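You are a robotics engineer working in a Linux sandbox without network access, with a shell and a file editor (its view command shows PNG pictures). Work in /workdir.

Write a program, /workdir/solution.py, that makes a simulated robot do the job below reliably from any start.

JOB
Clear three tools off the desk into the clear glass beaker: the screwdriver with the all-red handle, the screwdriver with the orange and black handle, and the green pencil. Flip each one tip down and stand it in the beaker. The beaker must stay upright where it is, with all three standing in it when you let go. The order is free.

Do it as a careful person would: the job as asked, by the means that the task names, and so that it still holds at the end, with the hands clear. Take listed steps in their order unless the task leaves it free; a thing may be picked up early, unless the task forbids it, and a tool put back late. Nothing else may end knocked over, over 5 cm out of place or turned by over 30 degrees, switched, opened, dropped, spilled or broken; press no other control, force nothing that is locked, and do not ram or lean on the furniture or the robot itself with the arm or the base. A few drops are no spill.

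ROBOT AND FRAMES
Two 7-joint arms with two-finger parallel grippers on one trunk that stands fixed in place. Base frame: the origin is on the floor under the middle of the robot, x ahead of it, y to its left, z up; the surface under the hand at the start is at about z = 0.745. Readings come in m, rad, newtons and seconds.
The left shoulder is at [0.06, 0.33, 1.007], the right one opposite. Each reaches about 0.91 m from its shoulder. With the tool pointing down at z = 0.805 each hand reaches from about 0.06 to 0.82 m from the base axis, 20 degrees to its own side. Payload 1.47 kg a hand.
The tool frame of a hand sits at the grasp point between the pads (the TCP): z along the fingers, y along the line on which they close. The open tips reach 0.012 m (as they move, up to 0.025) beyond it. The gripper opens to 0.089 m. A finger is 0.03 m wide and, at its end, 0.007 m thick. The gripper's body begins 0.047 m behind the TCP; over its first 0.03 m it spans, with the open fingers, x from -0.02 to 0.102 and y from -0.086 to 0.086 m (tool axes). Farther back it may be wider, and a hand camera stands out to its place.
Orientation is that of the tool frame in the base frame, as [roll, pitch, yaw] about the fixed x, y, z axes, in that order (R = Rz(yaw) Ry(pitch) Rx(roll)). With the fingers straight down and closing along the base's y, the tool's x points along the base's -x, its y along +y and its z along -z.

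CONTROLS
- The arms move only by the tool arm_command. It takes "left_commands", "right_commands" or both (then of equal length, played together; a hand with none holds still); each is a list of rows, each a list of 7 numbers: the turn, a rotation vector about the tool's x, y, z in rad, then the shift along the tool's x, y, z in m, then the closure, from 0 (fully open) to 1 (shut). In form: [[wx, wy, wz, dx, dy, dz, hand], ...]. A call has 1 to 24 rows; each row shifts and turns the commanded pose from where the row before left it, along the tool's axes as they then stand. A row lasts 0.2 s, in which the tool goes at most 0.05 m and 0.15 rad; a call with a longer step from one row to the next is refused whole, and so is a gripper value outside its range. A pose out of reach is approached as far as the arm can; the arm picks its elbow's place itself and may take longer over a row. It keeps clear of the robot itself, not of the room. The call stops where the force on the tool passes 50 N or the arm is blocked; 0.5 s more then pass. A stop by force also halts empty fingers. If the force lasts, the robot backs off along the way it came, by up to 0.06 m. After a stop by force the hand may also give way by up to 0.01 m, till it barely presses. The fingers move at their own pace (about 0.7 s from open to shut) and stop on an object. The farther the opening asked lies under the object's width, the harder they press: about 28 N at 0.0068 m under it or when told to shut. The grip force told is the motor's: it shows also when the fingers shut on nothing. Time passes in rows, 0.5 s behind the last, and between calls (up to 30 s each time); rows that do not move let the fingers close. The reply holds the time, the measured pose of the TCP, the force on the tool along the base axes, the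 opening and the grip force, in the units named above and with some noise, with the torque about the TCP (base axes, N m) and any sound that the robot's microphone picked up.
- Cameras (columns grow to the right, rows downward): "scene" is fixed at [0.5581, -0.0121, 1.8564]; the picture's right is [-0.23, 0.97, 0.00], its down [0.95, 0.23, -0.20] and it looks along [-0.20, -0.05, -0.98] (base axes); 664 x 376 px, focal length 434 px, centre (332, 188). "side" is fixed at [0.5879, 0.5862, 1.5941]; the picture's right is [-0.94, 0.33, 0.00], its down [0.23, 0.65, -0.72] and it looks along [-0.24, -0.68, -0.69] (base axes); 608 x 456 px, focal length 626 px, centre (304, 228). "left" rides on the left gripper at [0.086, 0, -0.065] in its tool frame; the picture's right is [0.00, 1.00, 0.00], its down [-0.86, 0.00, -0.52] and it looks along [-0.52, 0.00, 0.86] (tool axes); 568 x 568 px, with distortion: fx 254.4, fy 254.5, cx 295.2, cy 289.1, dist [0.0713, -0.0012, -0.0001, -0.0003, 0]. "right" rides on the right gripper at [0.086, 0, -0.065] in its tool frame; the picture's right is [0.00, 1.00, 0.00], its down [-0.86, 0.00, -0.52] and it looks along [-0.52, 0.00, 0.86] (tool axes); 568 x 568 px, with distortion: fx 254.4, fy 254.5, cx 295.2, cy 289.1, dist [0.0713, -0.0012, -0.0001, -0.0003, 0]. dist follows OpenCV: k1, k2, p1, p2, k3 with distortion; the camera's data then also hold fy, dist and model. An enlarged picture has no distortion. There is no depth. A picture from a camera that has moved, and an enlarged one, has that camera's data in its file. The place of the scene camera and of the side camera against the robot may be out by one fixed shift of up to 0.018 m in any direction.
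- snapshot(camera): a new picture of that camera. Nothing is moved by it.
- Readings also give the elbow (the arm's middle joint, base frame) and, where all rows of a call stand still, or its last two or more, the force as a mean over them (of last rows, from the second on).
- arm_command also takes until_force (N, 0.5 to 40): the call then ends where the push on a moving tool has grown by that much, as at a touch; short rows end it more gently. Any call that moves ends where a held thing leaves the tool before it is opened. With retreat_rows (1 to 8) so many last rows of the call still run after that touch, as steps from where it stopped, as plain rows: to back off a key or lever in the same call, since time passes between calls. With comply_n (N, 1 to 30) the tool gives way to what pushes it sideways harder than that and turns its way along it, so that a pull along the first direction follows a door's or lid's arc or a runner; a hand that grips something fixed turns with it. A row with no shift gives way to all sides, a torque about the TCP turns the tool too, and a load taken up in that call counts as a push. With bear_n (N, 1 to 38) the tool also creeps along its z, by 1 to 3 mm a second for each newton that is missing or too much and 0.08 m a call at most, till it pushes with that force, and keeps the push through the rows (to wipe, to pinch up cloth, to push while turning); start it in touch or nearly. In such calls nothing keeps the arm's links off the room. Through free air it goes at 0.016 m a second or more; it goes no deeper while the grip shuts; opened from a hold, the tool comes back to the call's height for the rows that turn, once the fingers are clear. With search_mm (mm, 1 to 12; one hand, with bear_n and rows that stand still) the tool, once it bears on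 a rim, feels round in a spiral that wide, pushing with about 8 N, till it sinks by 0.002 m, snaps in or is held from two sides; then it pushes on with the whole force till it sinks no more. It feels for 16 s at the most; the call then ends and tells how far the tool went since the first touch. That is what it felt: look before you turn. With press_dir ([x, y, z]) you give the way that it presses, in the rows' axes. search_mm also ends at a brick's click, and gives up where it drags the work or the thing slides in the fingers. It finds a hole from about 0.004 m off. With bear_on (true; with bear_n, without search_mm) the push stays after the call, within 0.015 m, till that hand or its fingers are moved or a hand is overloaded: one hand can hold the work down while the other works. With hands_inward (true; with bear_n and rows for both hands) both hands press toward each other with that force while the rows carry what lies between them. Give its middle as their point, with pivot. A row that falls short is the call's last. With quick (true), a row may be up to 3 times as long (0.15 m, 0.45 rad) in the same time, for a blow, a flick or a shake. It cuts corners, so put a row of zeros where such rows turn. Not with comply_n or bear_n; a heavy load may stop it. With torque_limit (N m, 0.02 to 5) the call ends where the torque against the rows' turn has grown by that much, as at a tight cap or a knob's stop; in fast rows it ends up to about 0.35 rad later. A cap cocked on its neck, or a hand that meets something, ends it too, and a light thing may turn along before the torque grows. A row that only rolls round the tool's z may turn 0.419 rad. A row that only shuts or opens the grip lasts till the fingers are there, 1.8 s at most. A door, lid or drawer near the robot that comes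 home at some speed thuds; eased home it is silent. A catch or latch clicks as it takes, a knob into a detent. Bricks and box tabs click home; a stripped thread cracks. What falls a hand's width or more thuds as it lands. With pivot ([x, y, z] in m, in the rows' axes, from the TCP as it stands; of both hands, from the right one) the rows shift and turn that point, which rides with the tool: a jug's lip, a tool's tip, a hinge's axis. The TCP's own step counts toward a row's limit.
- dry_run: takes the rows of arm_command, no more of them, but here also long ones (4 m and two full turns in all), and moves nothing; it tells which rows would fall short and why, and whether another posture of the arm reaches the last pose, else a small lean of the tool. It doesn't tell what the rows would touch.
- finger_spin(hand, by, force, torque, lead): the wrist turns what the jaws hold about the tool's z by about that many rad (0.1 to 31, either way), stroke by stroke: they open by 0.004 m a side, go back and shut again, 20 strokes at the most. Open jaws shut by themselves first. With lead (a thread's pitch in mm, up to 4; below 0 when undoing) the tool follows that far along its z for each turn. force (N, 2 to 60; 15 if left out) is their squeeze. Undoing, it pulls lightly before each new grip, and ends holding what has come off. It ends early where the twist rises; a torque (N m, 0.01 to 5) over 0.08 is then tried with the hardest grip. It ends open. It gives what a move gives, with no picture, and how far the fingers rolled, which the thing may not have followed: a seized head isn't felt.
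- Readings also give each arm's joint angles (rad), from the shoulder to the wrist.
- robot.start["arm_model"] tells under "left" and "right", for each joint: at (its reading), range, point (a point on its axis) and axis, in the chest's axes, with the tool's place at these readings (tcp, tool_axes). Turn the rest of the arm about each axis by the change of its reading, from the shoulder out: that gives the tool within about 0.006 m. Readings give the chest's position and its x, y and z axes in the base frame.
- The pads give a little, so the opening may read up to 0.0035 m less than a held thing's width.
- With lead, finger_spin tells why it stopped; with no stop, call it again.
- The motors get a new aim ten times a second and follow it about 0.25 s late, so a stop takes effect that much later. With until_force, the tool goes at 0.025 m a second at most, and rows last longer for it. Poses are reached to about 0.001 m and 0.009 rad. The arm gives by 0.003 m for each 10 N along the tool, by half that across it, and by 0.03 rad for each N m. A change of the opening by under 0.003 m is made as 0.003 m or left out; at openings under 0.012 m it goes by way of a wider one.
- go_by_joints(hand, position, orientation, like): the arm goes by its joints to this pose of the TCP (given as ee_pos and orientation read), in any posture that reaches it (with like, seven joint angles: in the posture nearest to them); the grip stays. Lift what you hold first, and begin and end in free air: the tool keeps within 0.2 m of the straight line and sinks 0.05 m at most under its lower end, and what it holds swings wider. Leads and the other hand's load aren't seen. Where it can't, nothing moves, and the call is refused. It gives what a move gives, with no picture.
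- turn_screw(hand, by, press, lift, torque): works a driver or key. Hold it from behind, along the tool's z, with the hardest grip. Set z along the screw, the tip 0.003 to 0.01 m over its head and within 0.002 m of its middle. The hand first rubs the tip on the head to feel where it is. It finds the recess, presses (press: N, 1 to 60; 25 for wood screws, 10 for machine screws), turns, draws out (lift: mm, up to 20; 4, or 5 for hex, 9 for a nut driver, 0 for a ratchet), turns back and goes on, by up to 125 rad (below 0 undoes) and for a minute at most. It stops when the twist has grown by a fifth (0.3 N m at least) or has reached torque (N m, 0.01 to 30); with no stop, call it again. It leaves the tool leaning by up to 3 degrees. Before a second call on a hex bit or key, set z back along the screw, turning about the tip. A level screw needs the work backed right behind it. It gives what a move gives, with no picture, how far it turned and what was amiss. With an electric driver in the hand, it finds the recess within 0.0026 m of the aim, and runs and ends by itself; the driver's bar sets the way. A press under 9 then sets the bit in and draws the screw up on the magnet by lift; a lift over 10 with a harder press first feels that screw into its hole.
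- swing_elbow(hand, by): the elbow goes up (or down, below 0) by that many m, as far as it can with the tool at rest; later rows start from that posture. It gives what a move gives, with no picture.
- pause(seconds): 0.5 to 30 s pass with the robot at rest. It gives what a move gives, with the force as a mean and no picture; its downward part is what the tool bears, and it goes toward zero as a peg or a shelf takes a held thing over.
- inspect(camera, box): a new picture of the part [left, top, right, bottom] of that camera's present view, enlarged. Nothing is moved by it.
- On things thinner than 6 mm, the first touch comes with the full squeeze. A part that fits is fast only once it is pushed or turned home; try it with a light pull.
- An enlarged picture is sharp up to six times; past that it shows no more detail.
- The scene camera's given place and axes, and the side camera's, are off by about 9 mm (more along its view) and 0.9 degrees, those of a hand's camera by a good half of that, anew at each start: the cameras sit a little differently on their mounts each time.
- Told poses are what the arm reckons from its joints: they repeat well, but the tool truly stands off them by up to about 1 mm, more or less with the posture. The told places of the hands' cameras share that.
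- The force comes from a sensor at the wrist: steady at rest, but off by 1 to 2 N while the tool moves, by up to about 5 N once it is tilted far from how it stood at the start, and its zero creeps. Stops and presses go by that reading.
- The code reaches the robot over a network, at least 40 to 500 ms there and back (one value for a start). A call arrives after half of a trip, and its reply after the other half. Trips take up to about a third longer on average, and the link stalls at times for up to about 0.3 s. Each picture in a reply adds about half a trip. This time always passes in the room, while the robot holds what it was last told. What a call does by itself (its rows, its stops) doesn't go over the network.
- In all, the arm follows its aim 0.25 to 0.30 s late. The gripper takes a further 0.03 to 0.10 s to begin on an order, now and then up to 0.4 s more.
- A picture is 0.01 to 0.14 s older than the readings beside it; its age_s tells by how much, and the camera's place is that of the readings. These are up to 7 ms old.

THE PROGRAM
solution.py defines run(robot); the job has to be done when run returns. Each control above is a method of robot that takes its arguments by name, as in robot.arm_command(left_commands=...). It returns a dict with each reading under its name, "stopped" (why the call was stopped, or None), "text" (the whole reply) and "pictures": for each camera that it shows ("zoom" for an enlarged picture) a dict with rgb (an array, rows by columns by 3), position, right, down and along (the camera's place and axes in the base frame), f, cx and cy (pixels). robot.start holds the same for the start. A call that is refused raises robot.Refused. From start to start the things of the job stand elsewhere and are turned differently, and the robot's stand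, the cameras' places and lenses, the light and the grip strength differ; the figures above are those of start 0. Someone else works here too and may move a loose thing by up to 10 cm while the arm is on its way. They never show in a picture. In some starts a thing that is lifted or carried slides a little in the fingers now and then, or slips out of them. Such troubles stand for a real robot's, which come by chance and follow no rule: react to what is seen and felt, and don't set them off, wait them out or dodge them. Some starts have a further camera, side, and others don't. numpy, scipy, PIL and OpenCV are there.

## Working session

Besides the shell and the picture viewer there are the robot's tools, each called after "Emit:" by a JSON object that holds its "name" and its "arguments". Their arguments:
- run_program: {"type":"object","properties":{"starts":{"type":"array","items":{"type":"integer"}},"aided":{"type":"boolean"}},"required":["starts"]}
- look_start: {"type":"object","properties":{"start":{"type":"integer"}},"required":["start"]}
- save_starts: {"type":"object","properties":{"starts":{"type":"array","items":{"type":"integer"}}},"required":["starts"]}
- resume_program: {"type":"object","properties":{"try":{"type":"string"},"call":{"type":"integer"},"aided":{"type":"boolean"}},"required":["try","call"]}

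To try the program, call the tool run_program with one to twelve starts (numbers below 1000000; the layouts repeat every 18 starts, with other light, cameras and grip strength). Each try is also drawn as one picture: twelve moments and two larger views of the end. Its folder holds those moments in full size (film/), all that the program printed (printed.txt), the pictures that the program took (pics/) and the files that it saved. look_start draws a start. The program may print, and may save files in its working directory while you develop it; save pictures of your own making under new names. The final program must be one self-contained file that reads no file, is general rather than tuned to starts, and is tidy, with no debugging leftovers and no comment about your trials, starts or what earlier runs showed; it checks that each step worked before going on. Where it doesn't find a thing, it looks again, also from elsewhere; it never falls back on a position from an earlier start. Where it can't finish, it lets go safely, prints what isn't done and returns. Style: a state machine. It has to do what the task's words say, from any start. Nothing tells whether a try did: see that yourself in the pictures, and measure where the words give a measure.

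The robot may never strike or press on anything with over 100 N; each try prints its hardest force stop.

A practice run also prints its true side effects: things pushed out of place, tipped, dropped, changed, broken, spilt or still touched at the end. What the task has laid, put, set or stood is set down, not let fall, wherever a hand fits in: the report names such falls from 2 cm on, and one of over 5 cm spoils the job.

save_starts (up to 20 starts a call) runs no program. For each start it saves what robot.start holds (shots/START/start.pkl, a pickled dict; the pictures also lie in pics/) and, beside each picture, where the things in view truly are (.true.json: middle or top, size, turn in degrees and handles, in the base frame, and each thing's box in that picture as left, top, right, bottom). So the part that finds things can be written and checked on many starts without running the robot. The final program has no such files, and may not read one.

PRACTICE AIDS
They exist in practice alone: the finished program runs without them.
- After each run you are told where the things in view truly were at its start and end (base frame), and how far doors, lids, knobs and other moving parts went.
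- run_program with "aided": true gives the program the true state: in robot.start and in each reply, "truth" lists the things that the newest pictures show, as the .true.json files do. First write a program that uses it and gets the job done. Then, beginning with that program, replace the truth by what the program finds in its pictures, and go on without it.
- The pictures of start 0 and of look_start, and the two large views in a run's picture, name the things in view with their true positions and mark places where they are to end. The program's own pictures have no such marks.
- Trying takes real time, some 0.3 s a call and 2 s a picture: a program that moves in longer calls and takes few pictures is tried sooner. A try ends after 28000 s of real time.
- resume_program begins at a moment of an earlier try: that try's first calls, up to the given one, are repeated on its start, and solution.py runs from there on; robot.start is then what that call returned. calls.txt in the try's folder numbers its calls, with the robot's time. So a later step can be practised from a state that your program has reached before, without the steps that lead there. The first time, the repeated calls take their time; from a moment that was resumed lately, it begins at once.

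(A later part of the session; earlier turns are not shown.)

```bash
cd /workdir && cut -c1-210 runs/012_start51/debug.txt | grep -v "swing loaded" | head -230
```

```text
[survey] calls 1-16 t=27 cpu=12.4 mem=440
    [ 0.4079 -0.0402  0.755 ] beaker err [-0.1  0.8] ['gre err [ 0.9  1.9 -1. ] lean 90 az -125 (true tilt 0 foot 0.745)', 'ora err [ 2.3 -0.4 -3.3] lean 87 az -44 (true tilt 0 foot 0.745)', 'red err [-2.4  0.5
[choose] calls 17-16 t=27 cpu=1.1 mem=440
    gre right [20.  0.] 0.14 0.031 1 gap 0.0451 carries 0
    again gre err [ 2.3  1.3 -0.5] lean 90 az -125 (true tilt 0 foot 0.745) q 1.00 d 0.0021
[reach] calls 17-20 t=49 cpu=0.2 mem=440
    again gre err [ 1.7  1.1 -0.4] lean 90 az -125 (true tilt 0 foot 0.745) q 1.00 d 0.0009
    again gre err [ 1.5  1.3 -0.6] lean 90 az -125 (true tilt 0 foot 0.745) q 1.00 d 0.0008
[take] calls 21-27 t=62 cpu=0.3 mem=440
    gap 0.0077 held [0.1305 0.     0.0745] [-0.9402 -0.     -0.3406]
[lift] calls 28-30 t=68 cpu=0.2 mem=440
    held [0.1283 0.0015 0.0773] [-0.9364 -0.0039 -0.3509] gre err [ 1.   1.  -1.4] lean 89 az -125 (true tilt 2 foot 0.981)
   !! refused go_by_joints it found no way there; nothing moved
   !! refused go_by_joints it found no way there; nothing moved
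   !! refused go_by_joints it found no way there; nothing moved
   TROUBLE carry Trouble('the right arm refuses the ways found for it')
[carry] calls 31-31 t=71 cpu=0.8 mem=440
[recover] calls 32-31 t=71 cpu=0.0 mem=440
   !! refused go_by_joints it found no way there; nothing moved
   !! refused go_by_joints it found no way there; nothing moved
   !! refused go_by_joints it found no way there; nothing moved
   TROUBLE carry Trouble('the right arm refuses the ways found for it')
[carry] calls 32-31 t=71 cpu=0.8 mem=440
[recover] calls 32-31 t=71 cpu=0.0 mem=440
   !! refused go_by_joints it found no way there; nothing moved
   !! refused go_by_joints it found no way there; nothing moved
   !! refused go_by_joints it found no way there; nothing moved
   TROUBLE carry Trouble('the right arm refuses the ways found for it')
[carry] calls 32-31 t=71 cpu=0.8 mem=440
[recover] calls 32-31 t=71 cpu=0.0 mem=440
[carry] calls 32-31 t=71 cpu=0.0 mem=440
   !! refused go_by_joints it found no way there; nothing moved
   !! refused go_by_joints it found no way there; nothing moved
   !! refused go_by_joints it found no way there; nothing moved
   TROUBLE set_aside Trouble('the right arm refuses the ways found for it')
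[set_aside] calls 32-31 t=71 cpu=2.7 mem=440
[recover] calls 32-31 t=71 cpu=0.0 mem=440
[carry] calls 32-31 t=71 cpu=0.0 mem=440
   !! refused go_by_joints it found no way there; nothing moved
   !! refused go_by_joints it found no way there; nothing moved
   !! refused go_by_joints it found no way there; nothing moved
   TROUBLE set_aside Trouble('the right arm refuses the ways found for it')
[set_aside] calls 32-32 t=82 cpu=3.6 mem=440
[recover] calls 33-32 t=82 cpu=0.0 mem=440
[carry] calls 33-32 t=82 cpu=0.0 mem=440
   !! refused go_by_joints it found no way there; nothing moved
   !! refused go_by_joints it found no way there; nothing moved
   !! refused go_by_joints it found no way there; nothing moved
   TROUBLE set_aside Trouble('the right arm refuses the ways found for it')
[set_aside] calls 33-32 t=82 cpu=1.7 mem=440
[recover] calls 33-32 t=82 cpu=0.0 mem=440
[carry] calls 33-32 t=82 cpu=0.0 mem=440
   !! refused go_by_joints it found no way there; nothing moved
   !! refused go_by_joints it found no way there; nothing moved
   !! refused go_by_joints it found no way there; nothing moved
   TROUBLE set_aside Trouble('the right arm refuses the ways found for it')
[set_aside] calls 33-32 t=82 cpu=2.0 mem=440
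[recover] calls 33-32 t=82 cpu=0.0 mem=440
[carry] calls 33-32 t=82 cpu=0.0 mem=440
   !! refused go_by_joints it found no way there; nothing moved
   call 37 stopped: stopped in row 8 (right hand): the force on the tool changed by as much as was asked; the  [0.1, 0.0, 0.8] 0.0077
    again gre err [ 0.   0.6 -0.4] lean 90 az -129 (true tilt 0 foot 0.745) q 1.00 d 0.0019
[set_aside] calls 33-41 t=111 cpu=2.3 mem=440
[choose] calls 42-41 t=111 cpu=1.8 mem=440
    gre right [20.  0.] 0.14 0.031 1 gap 0.0451 carries 0
    again gre err [ 0.2  1.  -0.6] lean 90 az -129 (true tilt 0 foot 0.745) q 1.00 d 0.0004
[reach] calls 42-43 t=115 cpu=0.2 mem=440
    again gre err [ 0.3  1.  -0.4] lean 90 az -129 (true tilt 0 foot 0.745) q 1.00 d 0.0003
    again gre err [-0.3  1.3 -0.5] lean 90 az -129 (true tilt 0 foot 0.745) q 1.00 d 0.0006
[take] calls 44-50 t=128 cpu=0.3 mem=440
    gap 0.0077 held [0.1299 0.     0.0746] [-0.9397  0.     -0.342 ]
   call 52 stopped: stopped in row 5 (right hand): the held thing left the tool; the commanded pose is now the [-0.1, -0.6, -0.1] 0.0
   TROUBLE lift Trouble('the right hand did not get through (stopped in row 5 (right hand): the held thing left the tool; the commanded pose is now the measured one)')
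[lift] calls 51-52 t=131 cpu=0.0 mem=440
[recover] calls 53-53 t=135 cpu=0.1 mem=440
[survey] calls 54-69 t=167 cpu=11.2 mem=440
    [ 0.4081 -0.0402  0.755 ] beaker err [0.1 0.8] ['gre err [ 1.   1.5 -0.7] lean 90 az -129 (true tilt 0 foot 0.745)', 'ora err [ 2.3 -0.1 -3.3] lean 88 az -44 (true tilt 0 foot 0.745)', 'red err [-2.9  0.2 -
[choose] calls 70-69 t=167 cpu=1.8 mem=440
    gre right [20.  0.] 0.14 0.031 1 gap 0.0451 carries 0
    again gre err [ 1.   1.2 -0.5] lean 90 az -129 (true tilt 0 foot 0.745) q 1.00 d 0.0006
[reach] calls 70-72 t=185 cpu=0.2 mem=440
    again gre err [ 1.1  1.5 -0.4] lean 90 az -129 (true tilt 0 foot 0.745) q 1.00 d 0.0004
    again gre err [ 1.   1.7 -0.4] lean 90 az -129 (true tilt 0 foot 0.745) q 1.00 d 0.0004
[take] calls 73-79 t=199 cpu=0.3 mem=440
    gap 0.0077 held [0.1309 0.     0.0743] [-0.9403  0.     -0.3404]
[lift] calls 80-82 t=204 cpu=0.2 mem=440
    held [0.1316 0.002  0.0741] [-0.9423 -0.0041 -0.3346] gre err [ 0.4  1.9 -0.3] lean 90 az -129 (true tilt 2 foot 0.986)
[carry] calls 83-83 t=210 cpu=0.9 mem=440
    watch True [0.1294 0.0018 0.0735] [-0.9434 -0.0114 -0.3316] gre err [ 0.8  0.1 -0.4] lean 23 az -2 (true tilt 68 foot 0.987) beaker err [0.4 0.5] marks [0.83 0.92] [0.6, 0.0]
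[aim] calls 84-87 t=218 cpu=1.5 mem=440
    watch True [0.1299 0.0018 0.0754] [-0.9386 -0.0107 -0.3448] gre err [ 0.9 -0.1 -0.9] lean 21 az 1 (true tilt 69 foot 0.89) beaker err [0.5 0.7] marks [0.32 0.89] [0.58, 0.0]
    watch True [0.13   0.0017 0.0757] [-0.9377 -0.0102 -0.3472] gre err [ 0.9  0.  -1.5] lean 20 az -1 (true tilt 69 foot 0.87) beaker err [0.4 0.6] marks [0.26 0.89] [0.58, 0.0]
    watch True [0.1305 0.0015 0.0739] [-0.9409 -0.0085 -0.3386] gre err [-0.2  0.3 -0.3] lean 22 az -1 (true tilt 68 foot 0.819) beaker err [0.7 1. ] marks [0.04 0.89] [0.53, 0.16]
   call 97 stopped: stopped in row 13 (right hand): the force on the tool changed by as much as was asked; the [0.1, 0.3, 0.3] 0.0077
[insert] calls 88-97 t=232 cpu=1.9 mem=440
    choice [-0.0234  0.0136  0.0067  1.6024  0.0041] tip [-0.0137  0.007  -0.002 ] cost [0.0319]
[release] calls 98-100 t=238 cpu=0.1 mem=440
[check] calls 101-106 t=248 cpu=1.9 mem=440
    beaker err [0.7 1. ] ['gre err [-0.8  1.3 -1.6] lean 28 az -4 (true tilt 63 foot 0.753)']
[choose] calls 107-106 t=248 cpu=2.2 mem=440
    ora right [15.  0.] 0.152 0.057 1 gap 0.0161 carries 0
    again ora err [ 2.2 -0.6 -2. ] lean 88 az -44 (true tilt 0 foot 0.745) q 0.74 d 0.0022
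[reach] calls 107-110 t=259 cpu=0.2 mem=440
    again ora err [ 2.  -0.8 -2.4] lean 87 az -44 (true tilt 0 foot 0.745) q 0.75 d 0.0022
    again ora err [ 1.8 -1.  -1.8] lean 87 az -44 (true tilt 0 foot 0.745) q 0.79 d 0.0021
[take] calls 111-117 t=272 cpu=0.4 mem=440
    gap 0.0336 held [ 0.1472 -0.      0.0625] [-0.9492  0.     -0.3147]
[lift] calls 118-120 t=278 cpu=0.2 mem=440
    held [0.146  0.0006 0.0645] [-0.9447 -0.002  -0.3279] ora err [ 2.3 -2.  -3.1] lean 86 az -44 (true tilt 4 foot 0.985)
[carry] calls 121-121 t=285 cpu=1.0 mem=440
    watch True [ 0.1451 -0.0011  0.0694] [-0.9378 -0.001  -0.3472] ora err [-0.8  6.6  1.6] lean 14 az 113 (true tilt 73 foot 0.98) beaker err [-0.4  0.2] marks [0.57 0.75] [0.69, 0.0]
[aim] calls 122-125 t=292 cpu=1.6 mem=440
    watch True [ 0.1427 -0.0018  0.0733] [-0.9241  0.0027 -0.3821] ora err [-0.2  8.3  1.4] lean 14 az 118 (true tilt 72 foot 0.884) beaker err [-0.5  0.2] marks [0.45 0.67] [0.67, 0.0]
    watch True [ 0.144  -0.001   0.0701] [-0.9355 -0.0019 -0.3533] ora err [-0.7  8.4  1. ] lean 18 az 113 (true tilt 69 foot 0.865) beaker err [-0.5  0.3] marks [0.32 0.76] [0.68, 0.0]
    watch True [ 0.1432 -0.0012  0.0726] [-0.9257  0.0012 -0.3783] ora err [-0.8  8.3  1.8] lean 15 az 118 (true tilt 70 foot 0.812) beaker err [-0.5  0.7] marks [0.3  0.73] [0.67, 0.07]
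   call 135 stopped: stopped in row 11 (right hand): the force on the tool changed by as much as was asked; the [-0.3, 0.4, 0.4] 0.0323
[insert] calls 126-135 t=306 cpu=1.8 mem=440
    choice [ 2.0362  0.0166  0.0098  3.1809 -0.0031] tip [-0.0004 -0.0195  0.0006] cost [0.0769]
[release] calls 136-138 t=312 cpu=0.1 mem=440
   !! moved glass beaker [0.408, -0.041, 0.8] [0.408, -0.044, 0.8] 0
[check] calls 139-144 t=320 cpu=2.9 mem=440
    beaker err [-0.5  3.7] ['gre err [-1.   1.  -1.1] lean 28 az -7 (true tilt 63 foot 0.753)', 'ora err [-1.3  6.5 -0.3] lean 22 az 107 (true tilt 63 foot 0.751)']
    again red err [-1.1  0.5 -0.1] lean 90 az -168 (true tilt 90 foot 0.74) q 0.92 d 0.0021
[choose] calls 145-153 t=334 cpu=5.2 mem=507
    red right [-10.  -4.] 0.135 0.037 -1 gap 0.0122 carries 3
    again red err [-0.3  1.2 -0.5] lean 89 az -168 (true tilt 90 foot 0.74) q 0.95 d 0.0021
[reach] calls 154-156 t=345 cpu=0.2 mem=507
    again red err [-0.1  0.3 -0. ] lean 89 az -168 (true tilt 90 foot 0.74) q 0.89 d 0.0018
    again red err [-0.   0.8 -0.8] lean 90 az -167 (true tilt 90 foot 0.74) q 0.65 d 0.0014
[take] calls 157-163 t=358 cpu=0.3 mem=507
    gap 0.0227 held [-0.1314  0.     -0.0004] [ 0.9855 -0.      0.1697]
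[lift] calls 164-166 t=364 cpu=0.2 mem=507
    held [-0.1316  0.0012  0.0016] [ 0.9847 -0.0084  0.1738] red err [-0.4  0.  -1.1] lean 90 az -167 (true tilt 90 foot 0.977)
[carry] calls 167-166 t=364 cpu=0.0 mem=507
   call 171 stopped: stopped in row 9 (right hand): the force on the tool changed by as much as was asked; the  [0.0, 0.0, 0.2] 0.0216
    again red err [-0.1  1.5 -0.4] lean 89 az 96 (true tilt 90 foot 0.74) q 0.87 d 0.0066
[set_aside] calls 167-175 t=386 cpu=1.6 mem=507
[choose] calls 176-175 t=386 cpu=0.7 mem=507
    red left [30.  0.] 0.15 0.047 1 gap 0.0453 carries 0
    again red err [-0.5  3.4 -0.3] lean 90 az 96 (true tilt 90 foot 0.74) q 0.90 d 0.0022
[reach] calls 176-180 t=394 cpu=0.2 mem=507
    again red err [ 0.   1.7 -0.7] lean 89 az 96 (true tilt 90 foot 0.74) q 0.89 d 0.0022
    again red err [-0.2  2.4 -0.5] lean 90 az 96 (true tilt 90 foot 0.74) q 0.84 d 0.0018
[take] calls 181-187 t=407 cpu=0.3 mem=507
    gap 0.0232 held [0.1308 0.     0.0986] [-0.8667 -0.     -0.4989]
[lift] calls 188-190 t=413 cpu=0.2 mem=507
    held [ 0.1265 -0.0001  0.1066] [-0.8396 -0.0005 -0.5432] red err [ 0.6  1.7 -1.2] lean 87 az 97 (true tilt 87 foot 0.973)
[carry] calls 191-194 t=420 cpu=0.6 mem=507
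    watch True [ 0.1262 -0.0006  0.1066] [-0.8386 -0.0045 -0.5448] red err [ 0.7 -2.1  1. ] lean 16 az -143 (true tilt 16 foot 0.983) beaker err [-0.7  3.1] marks [0.78 0.84] [0.67, 0.0]
[aim] calls 195-198 t=427 cpu=1.4 mem=507
    watch True [ 0.126  -0.0006  0.1064] [-0.837  -0.006  -0.5472] red err [-0.1 -1.8  1.7] lean 17 az -144 (true tilt 16 foot 0.885) beaker err [-0.7  3.1] marks [0.75 0.87] [0.69, 0.0]
    watch True [ 0.1258 -0.0008  0.1057] [-0.8368 -0.0053 -0.5474] red err [ 0.4 -1.2  2.1] lean 16 az -141 (true tilt 16 foot 0.865) beaker err [-0.7  3.2] marks [0.71 0.87] [0.68, 0.0]
    watch True [ 0.1258 -0.001   0.1059] [-0.8362 -0.0023 -0.5484] red err [ 0.  -1.1  2.5] lean 17 az -141 (true tilt 17 foot 0.813) beaker err [-0.7  2.9] marks [0.64 0.86] [0.66, 0.01]
   call 208 stopped: stopped in row 11 (left hand): the force on the tool changed by as much as was asked; the  [0.9, 0.0, 1.3] 0.0227
[insert] calls 199-208 t=440 cpu=1.7 mem=507
    choice [-2.4308  0.0146  0.0137  1.8008  0.0103] tip [ 0.0203 -0.0003  0.0014] cost [0.8601]
   call 210 text: ['left hand out of reach, approached as far as the arm can: row 7 (row 7: the arm would meet the other arm; short by 0.004 m and 0.0 rad)']
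   TROUBLE release Trouble('the left hand did not get through (it fell short)')
[release] calls 209-210 t=444 cpu=0.0 mem=507
   call 211 text: ['left hand out of reach, approached as far as the arm can: row 1 (row 1: the arm would meet the other arm; short by 0.01 m and 0.0 rad)']
[recover] calls 211-211 t=445 cpu=0.1 mem=507
   !! refused go_by_joints it found no way there; nothing moved
   !! refused go_by_joints it found no way there; nothing moved
   !! refused go_by_joints it found no way there; nothing moved
   TROUBLE survey Trouble('the right arm refuses the ways found for it')
[survey] calls 212-211 t=445 cpu=0.1 mem=507
   call 212 text: ['left hand out of reach, approached as far as the arm can: row 1 (row 1: the arm would meet the other arm; short by 0.01 m and 0.0 rad)']
[recover] calls 212-212 t=447 cpu=0.1 mem=507
   !! refused go_by_joints it found no way there; nothing moved
   !! refused go_by_joints it found no way there; nothing moved
   !! refused go_by_joints it found no way there; nothing moved
   TROUBLE survey Trouble('the right arm refuses the ways found for it')
[survey] calls 213-213 t=449 cpu=0.1 mem=507
   call 214 text: ['left hand out of reach, approached as far as the arm can: row 1 (row 1: the arm would meet the other arm; short by 0.01 m and 0.0 rad)']
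[recover] calls 214-214 t=450 cpu=0.1 mem=507
   !! refused go_by_joints it found no way there; nothing moved
   !! refused go_by_joints it found no way there; nothing moved
   !! refused go_by_joints it found no way there; nothing moved
   TROUBLE survey Trouble('the right arm refuses the ways found for it')
[survey] calls 215-215 t=452 cpu=0.1 mem=507
   call 216 text: ['left hand out of reach, approached as far as the arm can: row 1 (row 1: the arm would meet the other arm; short by 0.01 m and 0.0 rad)']
[recover] calls 216-216 t=453 cpu=0.1 mem=507
   !! refused go_by_joints it found no way there; nothing moved
   !! refused go_by_joints it found no way there; nothing moved
   !! refused go_by_joints it found no way there; nothing moved
   TROUBLE survey Trouble('the right arm refuses the ways found for it')
[survey] calls 217-217 t=454 cpu=0.1 mem=507
   call 218 text: ['left hand out of reach, approached as far as the arm can: row 1 (row 1: the arm would meet the other arm; short by 0.01 m and 0.0 rad)']
[recover] calls 218-218 t=456 cpu=0.1 mem=507
   !! moved glass beaker [0.408, -0.044, 0.8] [0.41, 0.032, 0.778] 87
[survey] calls 219-253 t=519 cpu=2.6 mem=507
    [ 0.4073 -0.0411  0.755 ] beaker err [ -2.7 -73.1] [] standing ['gre err [  20.  -132.    77.9] lean 28 az -7 (true tilt 15 foot 0.747)', 'ora err [  14.7 -120.5   89.7] lean 22 az 107 (true tilt 101 foot 0
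[search] calls 254-253 t=519 cpu=0.0 mem=507
[survey] calls 254-285 t=576 cpu=2.7 mem=507
    [ 0.4073 -0.0411  0.755 ] beaker err [ -2.7 -73.1] [] standing ['gre err [  20.  -132.    77.9] lean 28 az -7 (true tilt 15 foot 0.747)', 'ora err [  14.7 -120.5   89.7] lean 22 az 107 (true tilt 101 foot 0
[search] calls 286-285 t=576 cpu=0.0 mem=507
[survey] calls 286-318 t=633 cpu=2.7 mem=507
    [ 0.4073 -0.0411  0.755 ] beaker err [ -2.7 -73.1] [] standing ['gre err [  20.  -132.    77.9] lean 28 az -7 (true tilt 15 foot 0.747)', 'ora err [  14.7 -120.5   89.7] lean 22 az 107 (true tilt 101 foot 0
[search] calls 319-318 t=633 cpu=0.0 mem=507
[survey] calls 319-350 t=690 cpu=2.8 mem=507
    [ 0.4073 -0.0411  0.755 ] beaker err [ -2.7 -73.1] [] standing ['gre err [  20.  -132.    77.9] lean 28 az -7 (true tilt 15 foot 0.747)', 'ora err [  14.7 -120.5   89.7] lean 22 az 107 (true tilt 101 foot 0
[search] calls 351-350 t=690 cpu=0.0 mem=507
[finish] calls 351-351 t=696 cpu=0.0 mem=507
[give_up] calls 351-351 t=696 cpu=0.0 mem=507
```

View /workdir/runs/012_start51/film.png

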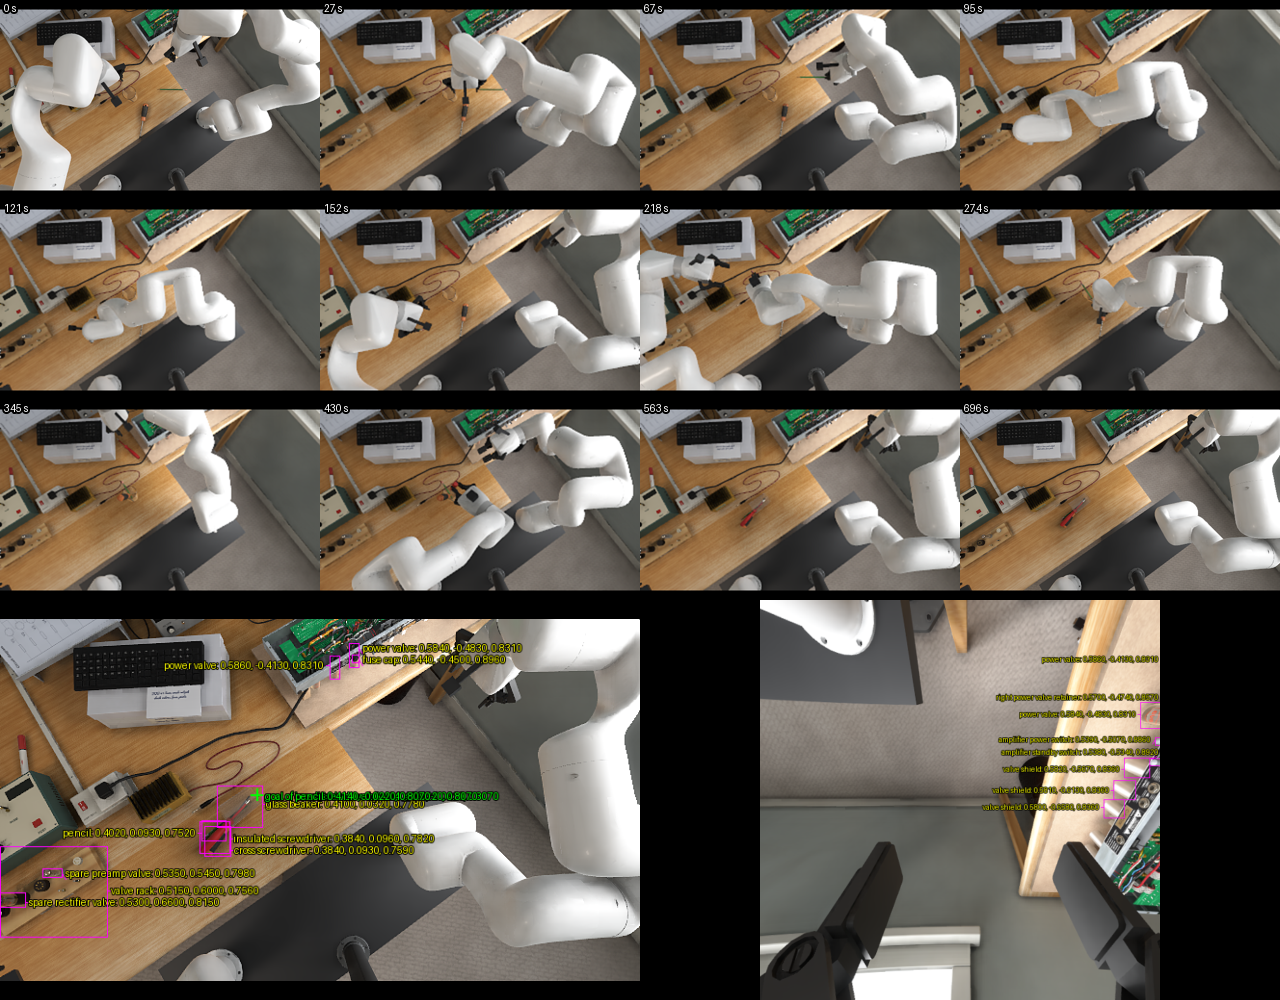

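```bash
cd /workdir && cut -c1-230 runs/012_start54/debug.txt | grep -v "swing loaded" | sed -n 1,200p
```

```text
[survey] calls 1-16 t=28 cpu=12.2 mem=443
    [ 0.3964 -0.1933  0.755 ] beaker err [1.4 0.7] ['gre err [ 0.5 -0.6 -1.4] lean 89 az -44 (true tilt 0 foot 0.745)', 'ora err [ 1.2  1.5 -2.4] lean 86 az 45 (true tilt 0 foot 0.745)', 'red err [0.3 1.4 0.1] lean 90 az -167 (tru
[choose] calls 17-16 t=28 cpu=1.5 mem=443
    gre right [10.  0.] 0.13 0.031 1 gap 0.0079 carries 0
    again gre err [ 0.1 -0.1 -0.4] lean 90 az -44 (true tilt 0 foot 0.745) q 0.99 d 0.0024
[reach] calls 17-19 t=45 cpu=0.2 mem=443
    again gre err [-0.2 -0.  -0.4] lean 90 az -44 (true tilt 0 foot 0.745) q 1.00 d 0.0003
    again gre err [-0.4 -0.1 -0.4] lean 90 az -44 (true tilt 0 foot 0.745) q 1.00 d 0.0003
[take] calls 20-26 t=59 cpu=0.3 mem=443
    gap 0.0068 held [0.1291 0.     0.0475] [-0.9845  0.     -0.1751]
[lift] calls 27-29 t=65 cpu=0.2 mem=443
    held [0.1287 0.0011 0.0488] [-0.9833 -0.0036 -0.1818] gre err [-0.   0.4 -0. ] lean 90 az -44 (true tilt 15 foot 0.985)
[carry] calls 30-32 t=71 cpu=0.8 mem=443
    watch True [ 0.1313 -0.0007  0.0455] [-0.9877  0.0028 -0.156 ] gre err [-0.7 -1.4 -2.1] lean 19 az -10 (true tilt 73 foot 0.987) beaker err [-1.   0.2] marks [0.79 0.71] [0.85, 0.0]
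[aim] calls 33-36 t=79 cpu=1.3 mem=443
    watch True [ 0.1306 -0.0012  0.0461] [-0.9858  0.0051 -0.1681] gre err [-1.3 -1.6 -1.8] lean 17 az -9 (true tilt 74 foot 0.891) beaker err [-0.9  0.3] marks [0.36 0.66] [0.83, 0.0]
   TROUBLE insert Trouble('the way into the beaker is not as it was')
[insert] calls 37-38 t=79 cpu=1.4 mem=443
[recover] calls 39-39 t=84 cpu=0.1 mem=443
[carry] calls 40-41 t=90 cpu=0.8 mem=443
    watch True [ 0.1318 -0.0005  0.0456] [-0.9868 -0.0025 -0.1616] gre err [-1.1 -1.8 -2.2] lean 17 az -1 (true tilt 76 foot 0.987) beaker err [-1.1  0.6] marks [0.77 0.7 ] [0.86, 0.0]
[aim] calls 42-45 t=98 cpu=1.5 mem=443
    watch True [ 0.1323 -0.001   0.0438] [-0.9885  0.0033 -0.1509] gre err [-2.2 -1.  -2.2] lean 19 az -0 (true tilt 74 foot 0.891) beaker err [-1.2  0.6] marks [0.76 0.71] [0.84, 0.0]
    watch True [ 0.1316 -0.0013  0.0444] [-0.9878  0.0042 -0.1556] gre err [-2.4 -1.4 -2. ] lean 17 az -4 (true tilt 75 foot 0.871) beaker err [-1.1  0.7] marks [0.63 0.7 ] [0.85, 0.0]
   TROUBLE insert Trouble('the way into the beaker is not as it was')
[insert] calls 46-50 t=102 cpu=2.6 mem=443
[recover] calls 51-51 t=107 cpu=0.1 mem=443
[carry] calls 52-53 t=112 cpu=0.9 mem=443
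    watch True [ 0.1323 -0.0007  0.0451] [-0.9871  0.0021 -0.1599] gre err [-2.  -1.4 -2.5] lean 17 az -15 (true tilt 75 foot 0.987) beaker err [-0.9  0.3] marks [0.83 0.66] [0.82, 0.0]
[aim] calls 54-58 t=122 cpu=1.5 mem=443
    watch True [ 0.1324 -0.0015  0.0415] [-0.9905  0.0087 -0.1371] gre err [-2.8 -0.8 -1.5] lean 21 az -12 (true tilt 72 foot 0.891) beaker err [-0.9  0.4] marks [0.41 0.65] [0.81, 0.0]
    watch True [ 0.1329 -0.0011  0.0458] [-0.9863  0.0053 -0.165 ] gre err [-1.9 -1.4 -2.6] lean 16 az -6 (true tilt 75 foot 0.87) beaker err [-0.9  0.3] marks [0.29 0.69] [0.81, 0.0]
    watch True [ 0.1327 -0.0006  0.0454] [-0.9859  0.0054 -0.1672] gre err [-3.  -0.6 -3. ] lean 18 az -7 (true tilt 73 foot 0.82) beaker err [-0.8  0.4] marks [0.08 0.69] [0.81, 0.08]
   TROUBLE insert Trouble('the way into the beaker is not as it was')
[insert] calls 59-66 t=130 cpu=3.0 mem=443
[recover] calls 67-67 t=137 cpu=0.2 mem=443
[carry] calls 68-67 t=137 cpu=0.0 mem=443
   call 73 stopped: stopped in row 6 (right hand): the force on the tool changed by as much as was asked; the  [-0.3, -0.2, 0.8] 0.0068
    again gre err [ 1.1  0.8 -0.4] lean 90 az -99 (true tilt 18 foot 0.744) q 0.99 d 0.0035
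[set_aside] calls 68-77 t=163 cpu=2.1 mem=443
[choose] calls 78-77 t=163 cpu=2.0 mem=443
    gre right [20.  0.] 0.14 0.031 1 gap 0.0451 carries 0
    again gre err [ 1.5  0.6 -0.5] lean 90 az -99 (true tilt 18 foot 0.744) q 0.99 d 0.0008
[reach] calls 78-79 t=167 cpu=0.2 mem=443
    again gre err [ 1.1  0.9 -0.4] lean 90 az -99 (true tilt 18 foot 0.744) q 1.00 d 0.0006
    again gre err [ 1.   1.2 -0.4] lean 90 az -99 (true tilt 18 foot 0.744) q 1.00 d 0.0004
[take] calls 80-86 t=181 cpu=0.3 mem=443
    gap 0.0076 held [0.1314 0.     0.0746] [-0.9407 -0.     -0.3393]
[lift] calls 87-89 t=187 cpu=0.3 mem=443
    held [0.1313 0.0017 0.0743] [-0.9395 -0.0081 -0.3424] gre err [ 1.   1.3 -0.1] lean 90 az -99 (true tilt 19 foot 0.985)
[carry] calls 90-90 t=191 cpu=1.0 mem=443
    watch True [0.1326 0.0009 0.0736] [-0.9427 -0.01   -0.3336] gre err [-1.2 -1.2 -1.4] lean 20 az -4 (true tilt 73 foot 0.987) beaker err [-1.8  0.2] marks [0.83 0.72] [0.83, 0.0]
[aim] calls 91-94 t=200 cpu=1.5 mem=443
    watch True [0.1326 0.0001 0.0733] [-0.9409 -0.0023 -0.3387] gre err [-2.1 -0.9 -1.4] lean 20 az -1 (true tilt 73 foot 0.89) beaker err [-1.8  0.3] marks [0.49 0.76] [0.82, 0.0]
    watch True [0.1322 0.0006 0.0751] [-0.9372 -0.0058 -0.3487] gre err [-1.3 -1.8 -1.8] lean 20 az -2 (true tilt 73 foot 0.87) beaker err [-1.8  0.3] marks [0.44 0.74] [0.8, 0.0]
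    watch True [ 0.1318 -0.      0.0733] [-0.9425 -0.0059 -0.3341] gre err [-0.8 -1.7 -0.8] lean 22 az -2 (true tilt 71 foot 0.819) beaker err [-1.8  0.5] marks [0.08 0.72] [0.77, 0.07]
   call 104 stopped: stopped in row 14 (right hand): the force on the tool changed by as much as was asked; the [0.0, -0.2, 0.3] 0.0076
[insert] calls 95-104 t=215 cpu=1.8 mem=443
    choice [-0.0434  0.0137  0.0076  1.352   0.0109] tip [-0.0125  0.0083 -0.0025] cost [0.0491]
[release] calls 105-107 t=222 cpu=0.1 mem=443
[check] calls 108-113 t=233 cpu=2.0 mem=443
    beaker err [-1.8  0.5] ['gre err [-0.3 -0.6 -0.5] lean 28 az -10 (true tilt 65 foot 0.752)']
    again ora err [ 0.8  0.8 -1.6] lean 87 az 45 (true tilt 0 foot 0.745) q 0.59 d 0.0033
[choose] calls 114-122 t=251 cpu=3.0 mem=499
    ora left [15.  0.] 0.16 0.057 1 gap 0.0221 carries 0
    again ora err [ 1.7  1.  -1.3] lean 88 az 45 (true tilt 0 foot 0.745) q 0.58 d 0.0019
[reach] calls 123-125 t=259 cpu=0.2 mem=499
    again ora err [ 1.9  1.  -1. ] lean 88 az 45 (true tilt 0 foot 0.745) q 0.61 d 0.0008
    again ora err [ 2.1  0.9 -1. ] lean 87 az 45 (true tilt 0 foot 0.745) q 0.69 d 0.0010
[take] calls 126-132 t=273 cpu=0.4 mem=499
    gap 0.0336 held [ 0.1556 -0.      0.062 ] [-0.9533  0.     -0.3019]
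[lift] calls 133-135 t=279 cpu=0.3 mem=499
    held [ 0.1538 -0.0006  0.0672] [-0.9428 -0.0003 -0.3333] ora err [ 2.2  1.6 -4.4] lean 86 az 45 (true tilt 2 foot 0.986)
[carry] calls 136-136 t=286 cpu=1.2 mem=499
    watch True [ 0.1531 -0.0002  0.0659] [-0.9482 -0.0072 -0.3177] ora err [-3.5 -3.   3.5] lean 14 az 137 (true tilt 94 foot 0.979) beaker err [2.3 0.9] marks [0.84 0.71] [0.74, 0.0]
[aim] calls 137-140 t=293 cpu=1.6 mem=499
    watch True [0.1541 0.001  0.0655] [-0.9491 -0.0117 -0.3149] ora err [-2.  -2.5  3.4] lean 14 az 133 (true tilt 95 foot 0.881) beaker err [2.3 1. ] marks [0.61 0.67] [0.73, 0.0]
    watch True [0.1517 0.0005 0.0673] [-0.9452 -0.0058 -0.3263] ora err [-3.  -3.   4.1] lean 15 az 123 (true tilt 96 foot 0.862) beaker err [2.4 0.9] marks [0.51 0.73] [0.73, 0.0]
    watch True [ 0.1516 -0.0004  0.0684] [-0.9432 -0.0018 -0.3323] ora err [-3.8 -4.6  4.6] lean 14 az 124 (true tilt 95 foot 0.808) beaker err [2.4 1. ] marks [0.4 0.7] [0.76, 0.01]
   call 150 stopped: stopped in row 10 (left hand): the force on the tool changed by as much as was asked; the  [1.5, -1.4, -1.3] 0.0332
[insert] calls 141-150 t=308 cpu=1.8 mem=499
    choice [ 2.2093  0.0149  0.013  -0.2122 -0.0059] tip [-0.0008 -0.021   0.0037] cost [0.3827]
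[release] calls 151-153 t=316 cpu=0.1 mem=499
[check] calls 154-157 t=322 cpu=1.3 mem=499
    beaker err [2.4 1. ] ['gre err [-0.1  0.7  2.5] lean 27 az -9 (true tilt 65 foot 0.752)', 'ora err [ 5.6 -1.6 -2.2] lean 24 az 115 (true tilt 106 foot 0.744)']
    again red err [ 0.3 -1.4  0.2] lean 89 az -167 (true tilt 90 foot 0.74) q 0.94 d 0.0036
[choose] calls 158-166 t=336 cpu=5.0 mem=499
    red right [-10.  -4.] 0.115 0.047 -1 gap 0.0161 carries 3
    again red err [ 0.4 -1.5 -0.5] lean 89 az -167 (true tilt 90 foot 0.74) q 0.92 d 0.0011
[reach] calls 167-169 t=347 cpu=0.2 mem=499
    again red err [ 0.9 -1.4  0. ] lean 89 az -167 (true tilt 90 foot 0.74) q 0.93 d 0.0011
    again red err [ 0.3 -1.7 -0.3] lean 89 az -167 (true tilt 90 foot 0.74) q 0.75 d 0.0009
[take] calls 170-176 t=360 cpu=0.3 mem=499
    gap 0.0228 held [-0.1124  0.      0.0021] [ 0.9867 -0.      0.1627]
[lift] calls 177-179 t=367 cpu=0.2 mem=499
    held [-0.1118 -0.0012  0.001 ] [0.9863 0.0031 0.1652] red err [-0.5 -1.1  1.3] lean 90 az -168 (true tilt 90 foot 0.981)
[carry] calls 180-179 t=367 cpu=0.0 mem=499
   call 184 stopped: stopped in row 8 (right hand): the force on the tool changed by as much as was asked; the  [-0.6, -0.6, 0.2] 0.0228
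    again red err [ 1.   0.9 -0.1] lean 89 az 118 (true tilt 90 foot 0.74) q 0.85 d 0.0037
[set_aside] calls 180-188 t=392 cpu=1.9 mem=499
[choose] calls 189-188 t=392 cpu=2.3 mem=499
    red right [30.  0.] 0.15 0.047 1 gap 0.0453 carries 0
    again red err [ 1.9  0.8 -0.4] lean 90 az 118 (true tilt 90 foot 0.74) q 0.90 d 0.0013
[reach] calls 189-190 t=399 cpu=0.2 mem=499
    again red err [ 2.7  0.1 -0.5] lean 89 az 117 (true tilt 90 foot 0.74) q 0.87 d 0.0015
    again red err [2.6 0.9 0.4] lean 90 az 117 (true tilt 90 foot 0.74) q 0.79 d 0.0026
[take] calls 191-197 t=413 cpu=0.3 mem=499
    gap 0.0232 held [ 0.1317 -0.      0.098 ] [-0.8718  0.     -0.4899]
[lift] calls 198-200 t=419 cpu=0.2 mem=499
    held [ 0.1316 -0.0002  0.0993] [-0.8675 -0.0048 -0.4973] red err [ 1.5 -0.3 -0.5] lean 91 az 117 (true tilt 91 foot 0.978)
[carry] calls 201-203 t=425 cpu=0.8 mem=499
    watch True [ 0.1388 -0.0016  0.0848] [-0.9158 -0.0003 -0.4015] red err [ 1.8 -6.6  0.6] lean 12 az -156 (true tilt 16 foot 0.982) beaker err [-2.  -0.4] marks [0.79 0.79] [0.7, 0.0]
[aim] calls 204-207 t=433 cpu=1.5 mem=499
    watch True [ 0.1395 -0.0017  0.0847] [-0.9077  0.0014 -0.4197] red err [ 0.8 -7.9 -1.8] lean 17 az -129 (true tilt 21 foot 0.888) beaker err [-1.9 -0.3] marks [0.69 0.7 ] [0.64, 0.0]
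    watch True [ 0.1383 -0.0017  0.0862] [-0.9019 -0.0003 -0.432 ] red err [ 0.3 -7.7 -1.4] lean 16 az -124 (true tilt 20 foot 0.87) beaker err [-2.  -0.4] marks [0.65 0.72] [0.61, 0.0]
    watch True [ 0.1338 -0.0019  0.0873] [-0.8879  0.0023 -0.4601] red err [-0.5 -8.9  2. ] lean 17 az -124 (true tilt 19 foot 0.817) beaker err [-1.8 -0.2] marks [0.58 0.61] [0.61, 0.02]
   call 217 stopped: stopped in row 5 (right hand): the force on the tool changed by as much as was asked; the  [-1.4, 1.3, 0.7] 0.0228
   !! moved glass beaker [0.395, -0.194, 0.8] [0.397, -0.196, 0.801] 3
    watch False [ 0.1338 -0.0019  0.0873] [-0.8879  0.0023 -0.4601] red err [ 0.2 -9.5  2.8] lean 15 az -123 (true tilt 18 foot 0.761) beaker err [ 0.8 -2.2] marks [0.33 0.25] [0.55, 0.08]
   TROUBLE insert Trouble("the tip of the red screwdriver did not come to rest on the beaker's floor")
[insert] calls 208-219 t=446 cpu=2.0 mem=499
[recover] calls 220-220 t=452 cpu=0.2 mem=499
[carry] calls 221-222 t=457 cpu=0.9 mem=499
   !! moved glass beaker [0.397, -0.196, 0.801] [0.395, -0.194, 0.8] 0
    watch True [ 0.1311 -0.0015  0.0959] [-0.8745 -0.001  -0.485 ] red err [ 1.3 -2.2  2.5] lean 18 az -124 (true tilt 18 foot 0.981) beaker err [-0.2 -0.7] marks [0.75 0.85] [0.63, 0.0]
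[aim] calls 223-227 t=466 cpu=1.5 mem=499
    watch True [ 0.1311 -0.0012  0.0968] [-0.8703 -0.002  -0.4925] red err [ 2.3 -2.3  2.4] lean 15 az -125 (true tilt 15 foot 0.885) beaker err [-0.1 -0.9] marks [0.58 0.81] [0.61, 0.0]
    watch True [ 0.1337 -0.0014  0.0967] [-0.8743  0.0015 -0.4853] red err [ 1.7 -2.2  0.1] lean 14 az -129 (true tilt 14 foot 0.865) beaker err [-0.  -0.8] marks [0.64 0.79] [0.64, 0.0]
    watch True [ 0.1339 -0.0018  0.0951] [-0.8792  0.0013 -0.4765] red err [ 1.7 -3.4  0.6] lean 14 az -126 (true tilt 15 foot 0.816) beaker err [ 1.3 -1.1] marks [0.55 0.71] [0.37, 0.02]
   call 237 stopped: stopped in row 10 (right hand): the force on the tool changed by as much as was asked; the [-0.2, 0.9, 0.3] 0.0228
[insert] calls 228-237 t=480 cpu=1.6 mem=499
    choice [-2.2488  0.0125  0.0151  3.0209  0.0057] tip [ 0.0199 -0.0007  0.0032] cost [1.03]
[release] calls 238-240 t=488 cpu=0.1 mem=499
[check] calls 241-251 t=506 cpu=9.2 mem=499
    beaker err [ 0.3 -0.1] ['gre err [17.9 23.7 -2.5] lean 27 az -9 (true tilt 70 foot 0.753)', 'ora err [11.6  4.4 -3.2] lean 24 az 115 (true tilt 108 foot 0.744)', 'red err [ 3.2 -9.   6.4] lean 15 az -130 (true tilt 21 foot 0.7
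[survey] calls 252-283 t=580 cpu=37.2 mem=589
    [ 0.397  -0.1943  0.755 ] beaker err [1.  0.7] [] standing ['gre err [18.7 24.5 -2.5] lean 27 az -9 (true tilt 70 foot 0.753)', 'ora err [ 5.4 -3.  -1.6] lean 23 az 130 (true tilt 108 foot 0.744)', 'red err [ 1.1 -1.2 -2. ] le
[choose] calls 284-283 t=580 cpu=0.0 mem=589
[search] calls 284-283 t=580 cpu=0.0 mem=589
[survey] calls 284-315 t=677 cpu=38.7 mem=589
    [ 0.3973 -0.1949  0.755 ] beaker err [1.3 0.1] [] standing ['gre err [18.9 23.9 -2.5] lean 27 az -9 (true tilt 70 foot 0.753)', 'ora err [ 4.8 -2.3 -0.5] lean 23 az 129 (true tilt 108 foot 0.744)', 'red err [ 1.2 -0.7 -2.1] le
[choose] calls 316-315 t=677 cpu=0.0 mem=589
[search] calls 316-315 t=677 cpu=0.0 mem=589
[survey] calls 316-348 t=778 cpu=38.1 mem=589
    [ 0.3977 -0.1943  0.755 ] beaker err [1.7 0.7] [] standing ['gre err [19.3 24.5 -2.5] lean 27 az -9 (true tilt 70 foot 0.753)', 'ora err [ 5.3 -2.1 -0.4] lean 22 az 130 (true tilt 108 foot 0.744)', 'red err [ 1.1 -0.9 -1. ] le
[choose] calls 349-348 t=778 cpu=0.0 mem=589
[search] calls 349-348 t=778 cpu=0.0 mem=589
[survey] calls 349-380 t=871 cpu=39.5 mem=600
    [ 0.3977 -0.1939  0.755 ] beaker err [1.7 1.1] [] standing ['gre err [19.3 24.9 -2.5] lean 27 az -9 (true tilt 70 foot 0.753)', 'ora err [ 4.5 -2.7  0.5] lean 22 az 127 (true tilt 108 foot 0.744)', 'red err [ 1.2 -1.1 -2.6] le
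[choose] calls 381-380 t=871 cpu=0.0 mem=600
[search] calls 381-380 t=871 cpu=0.0 mem=600
[finish] calls 381-381 t=903 cpu=0.0 mem=600
[give_up] calls 381-381 t=903 cpu=0.0 mem=600
```

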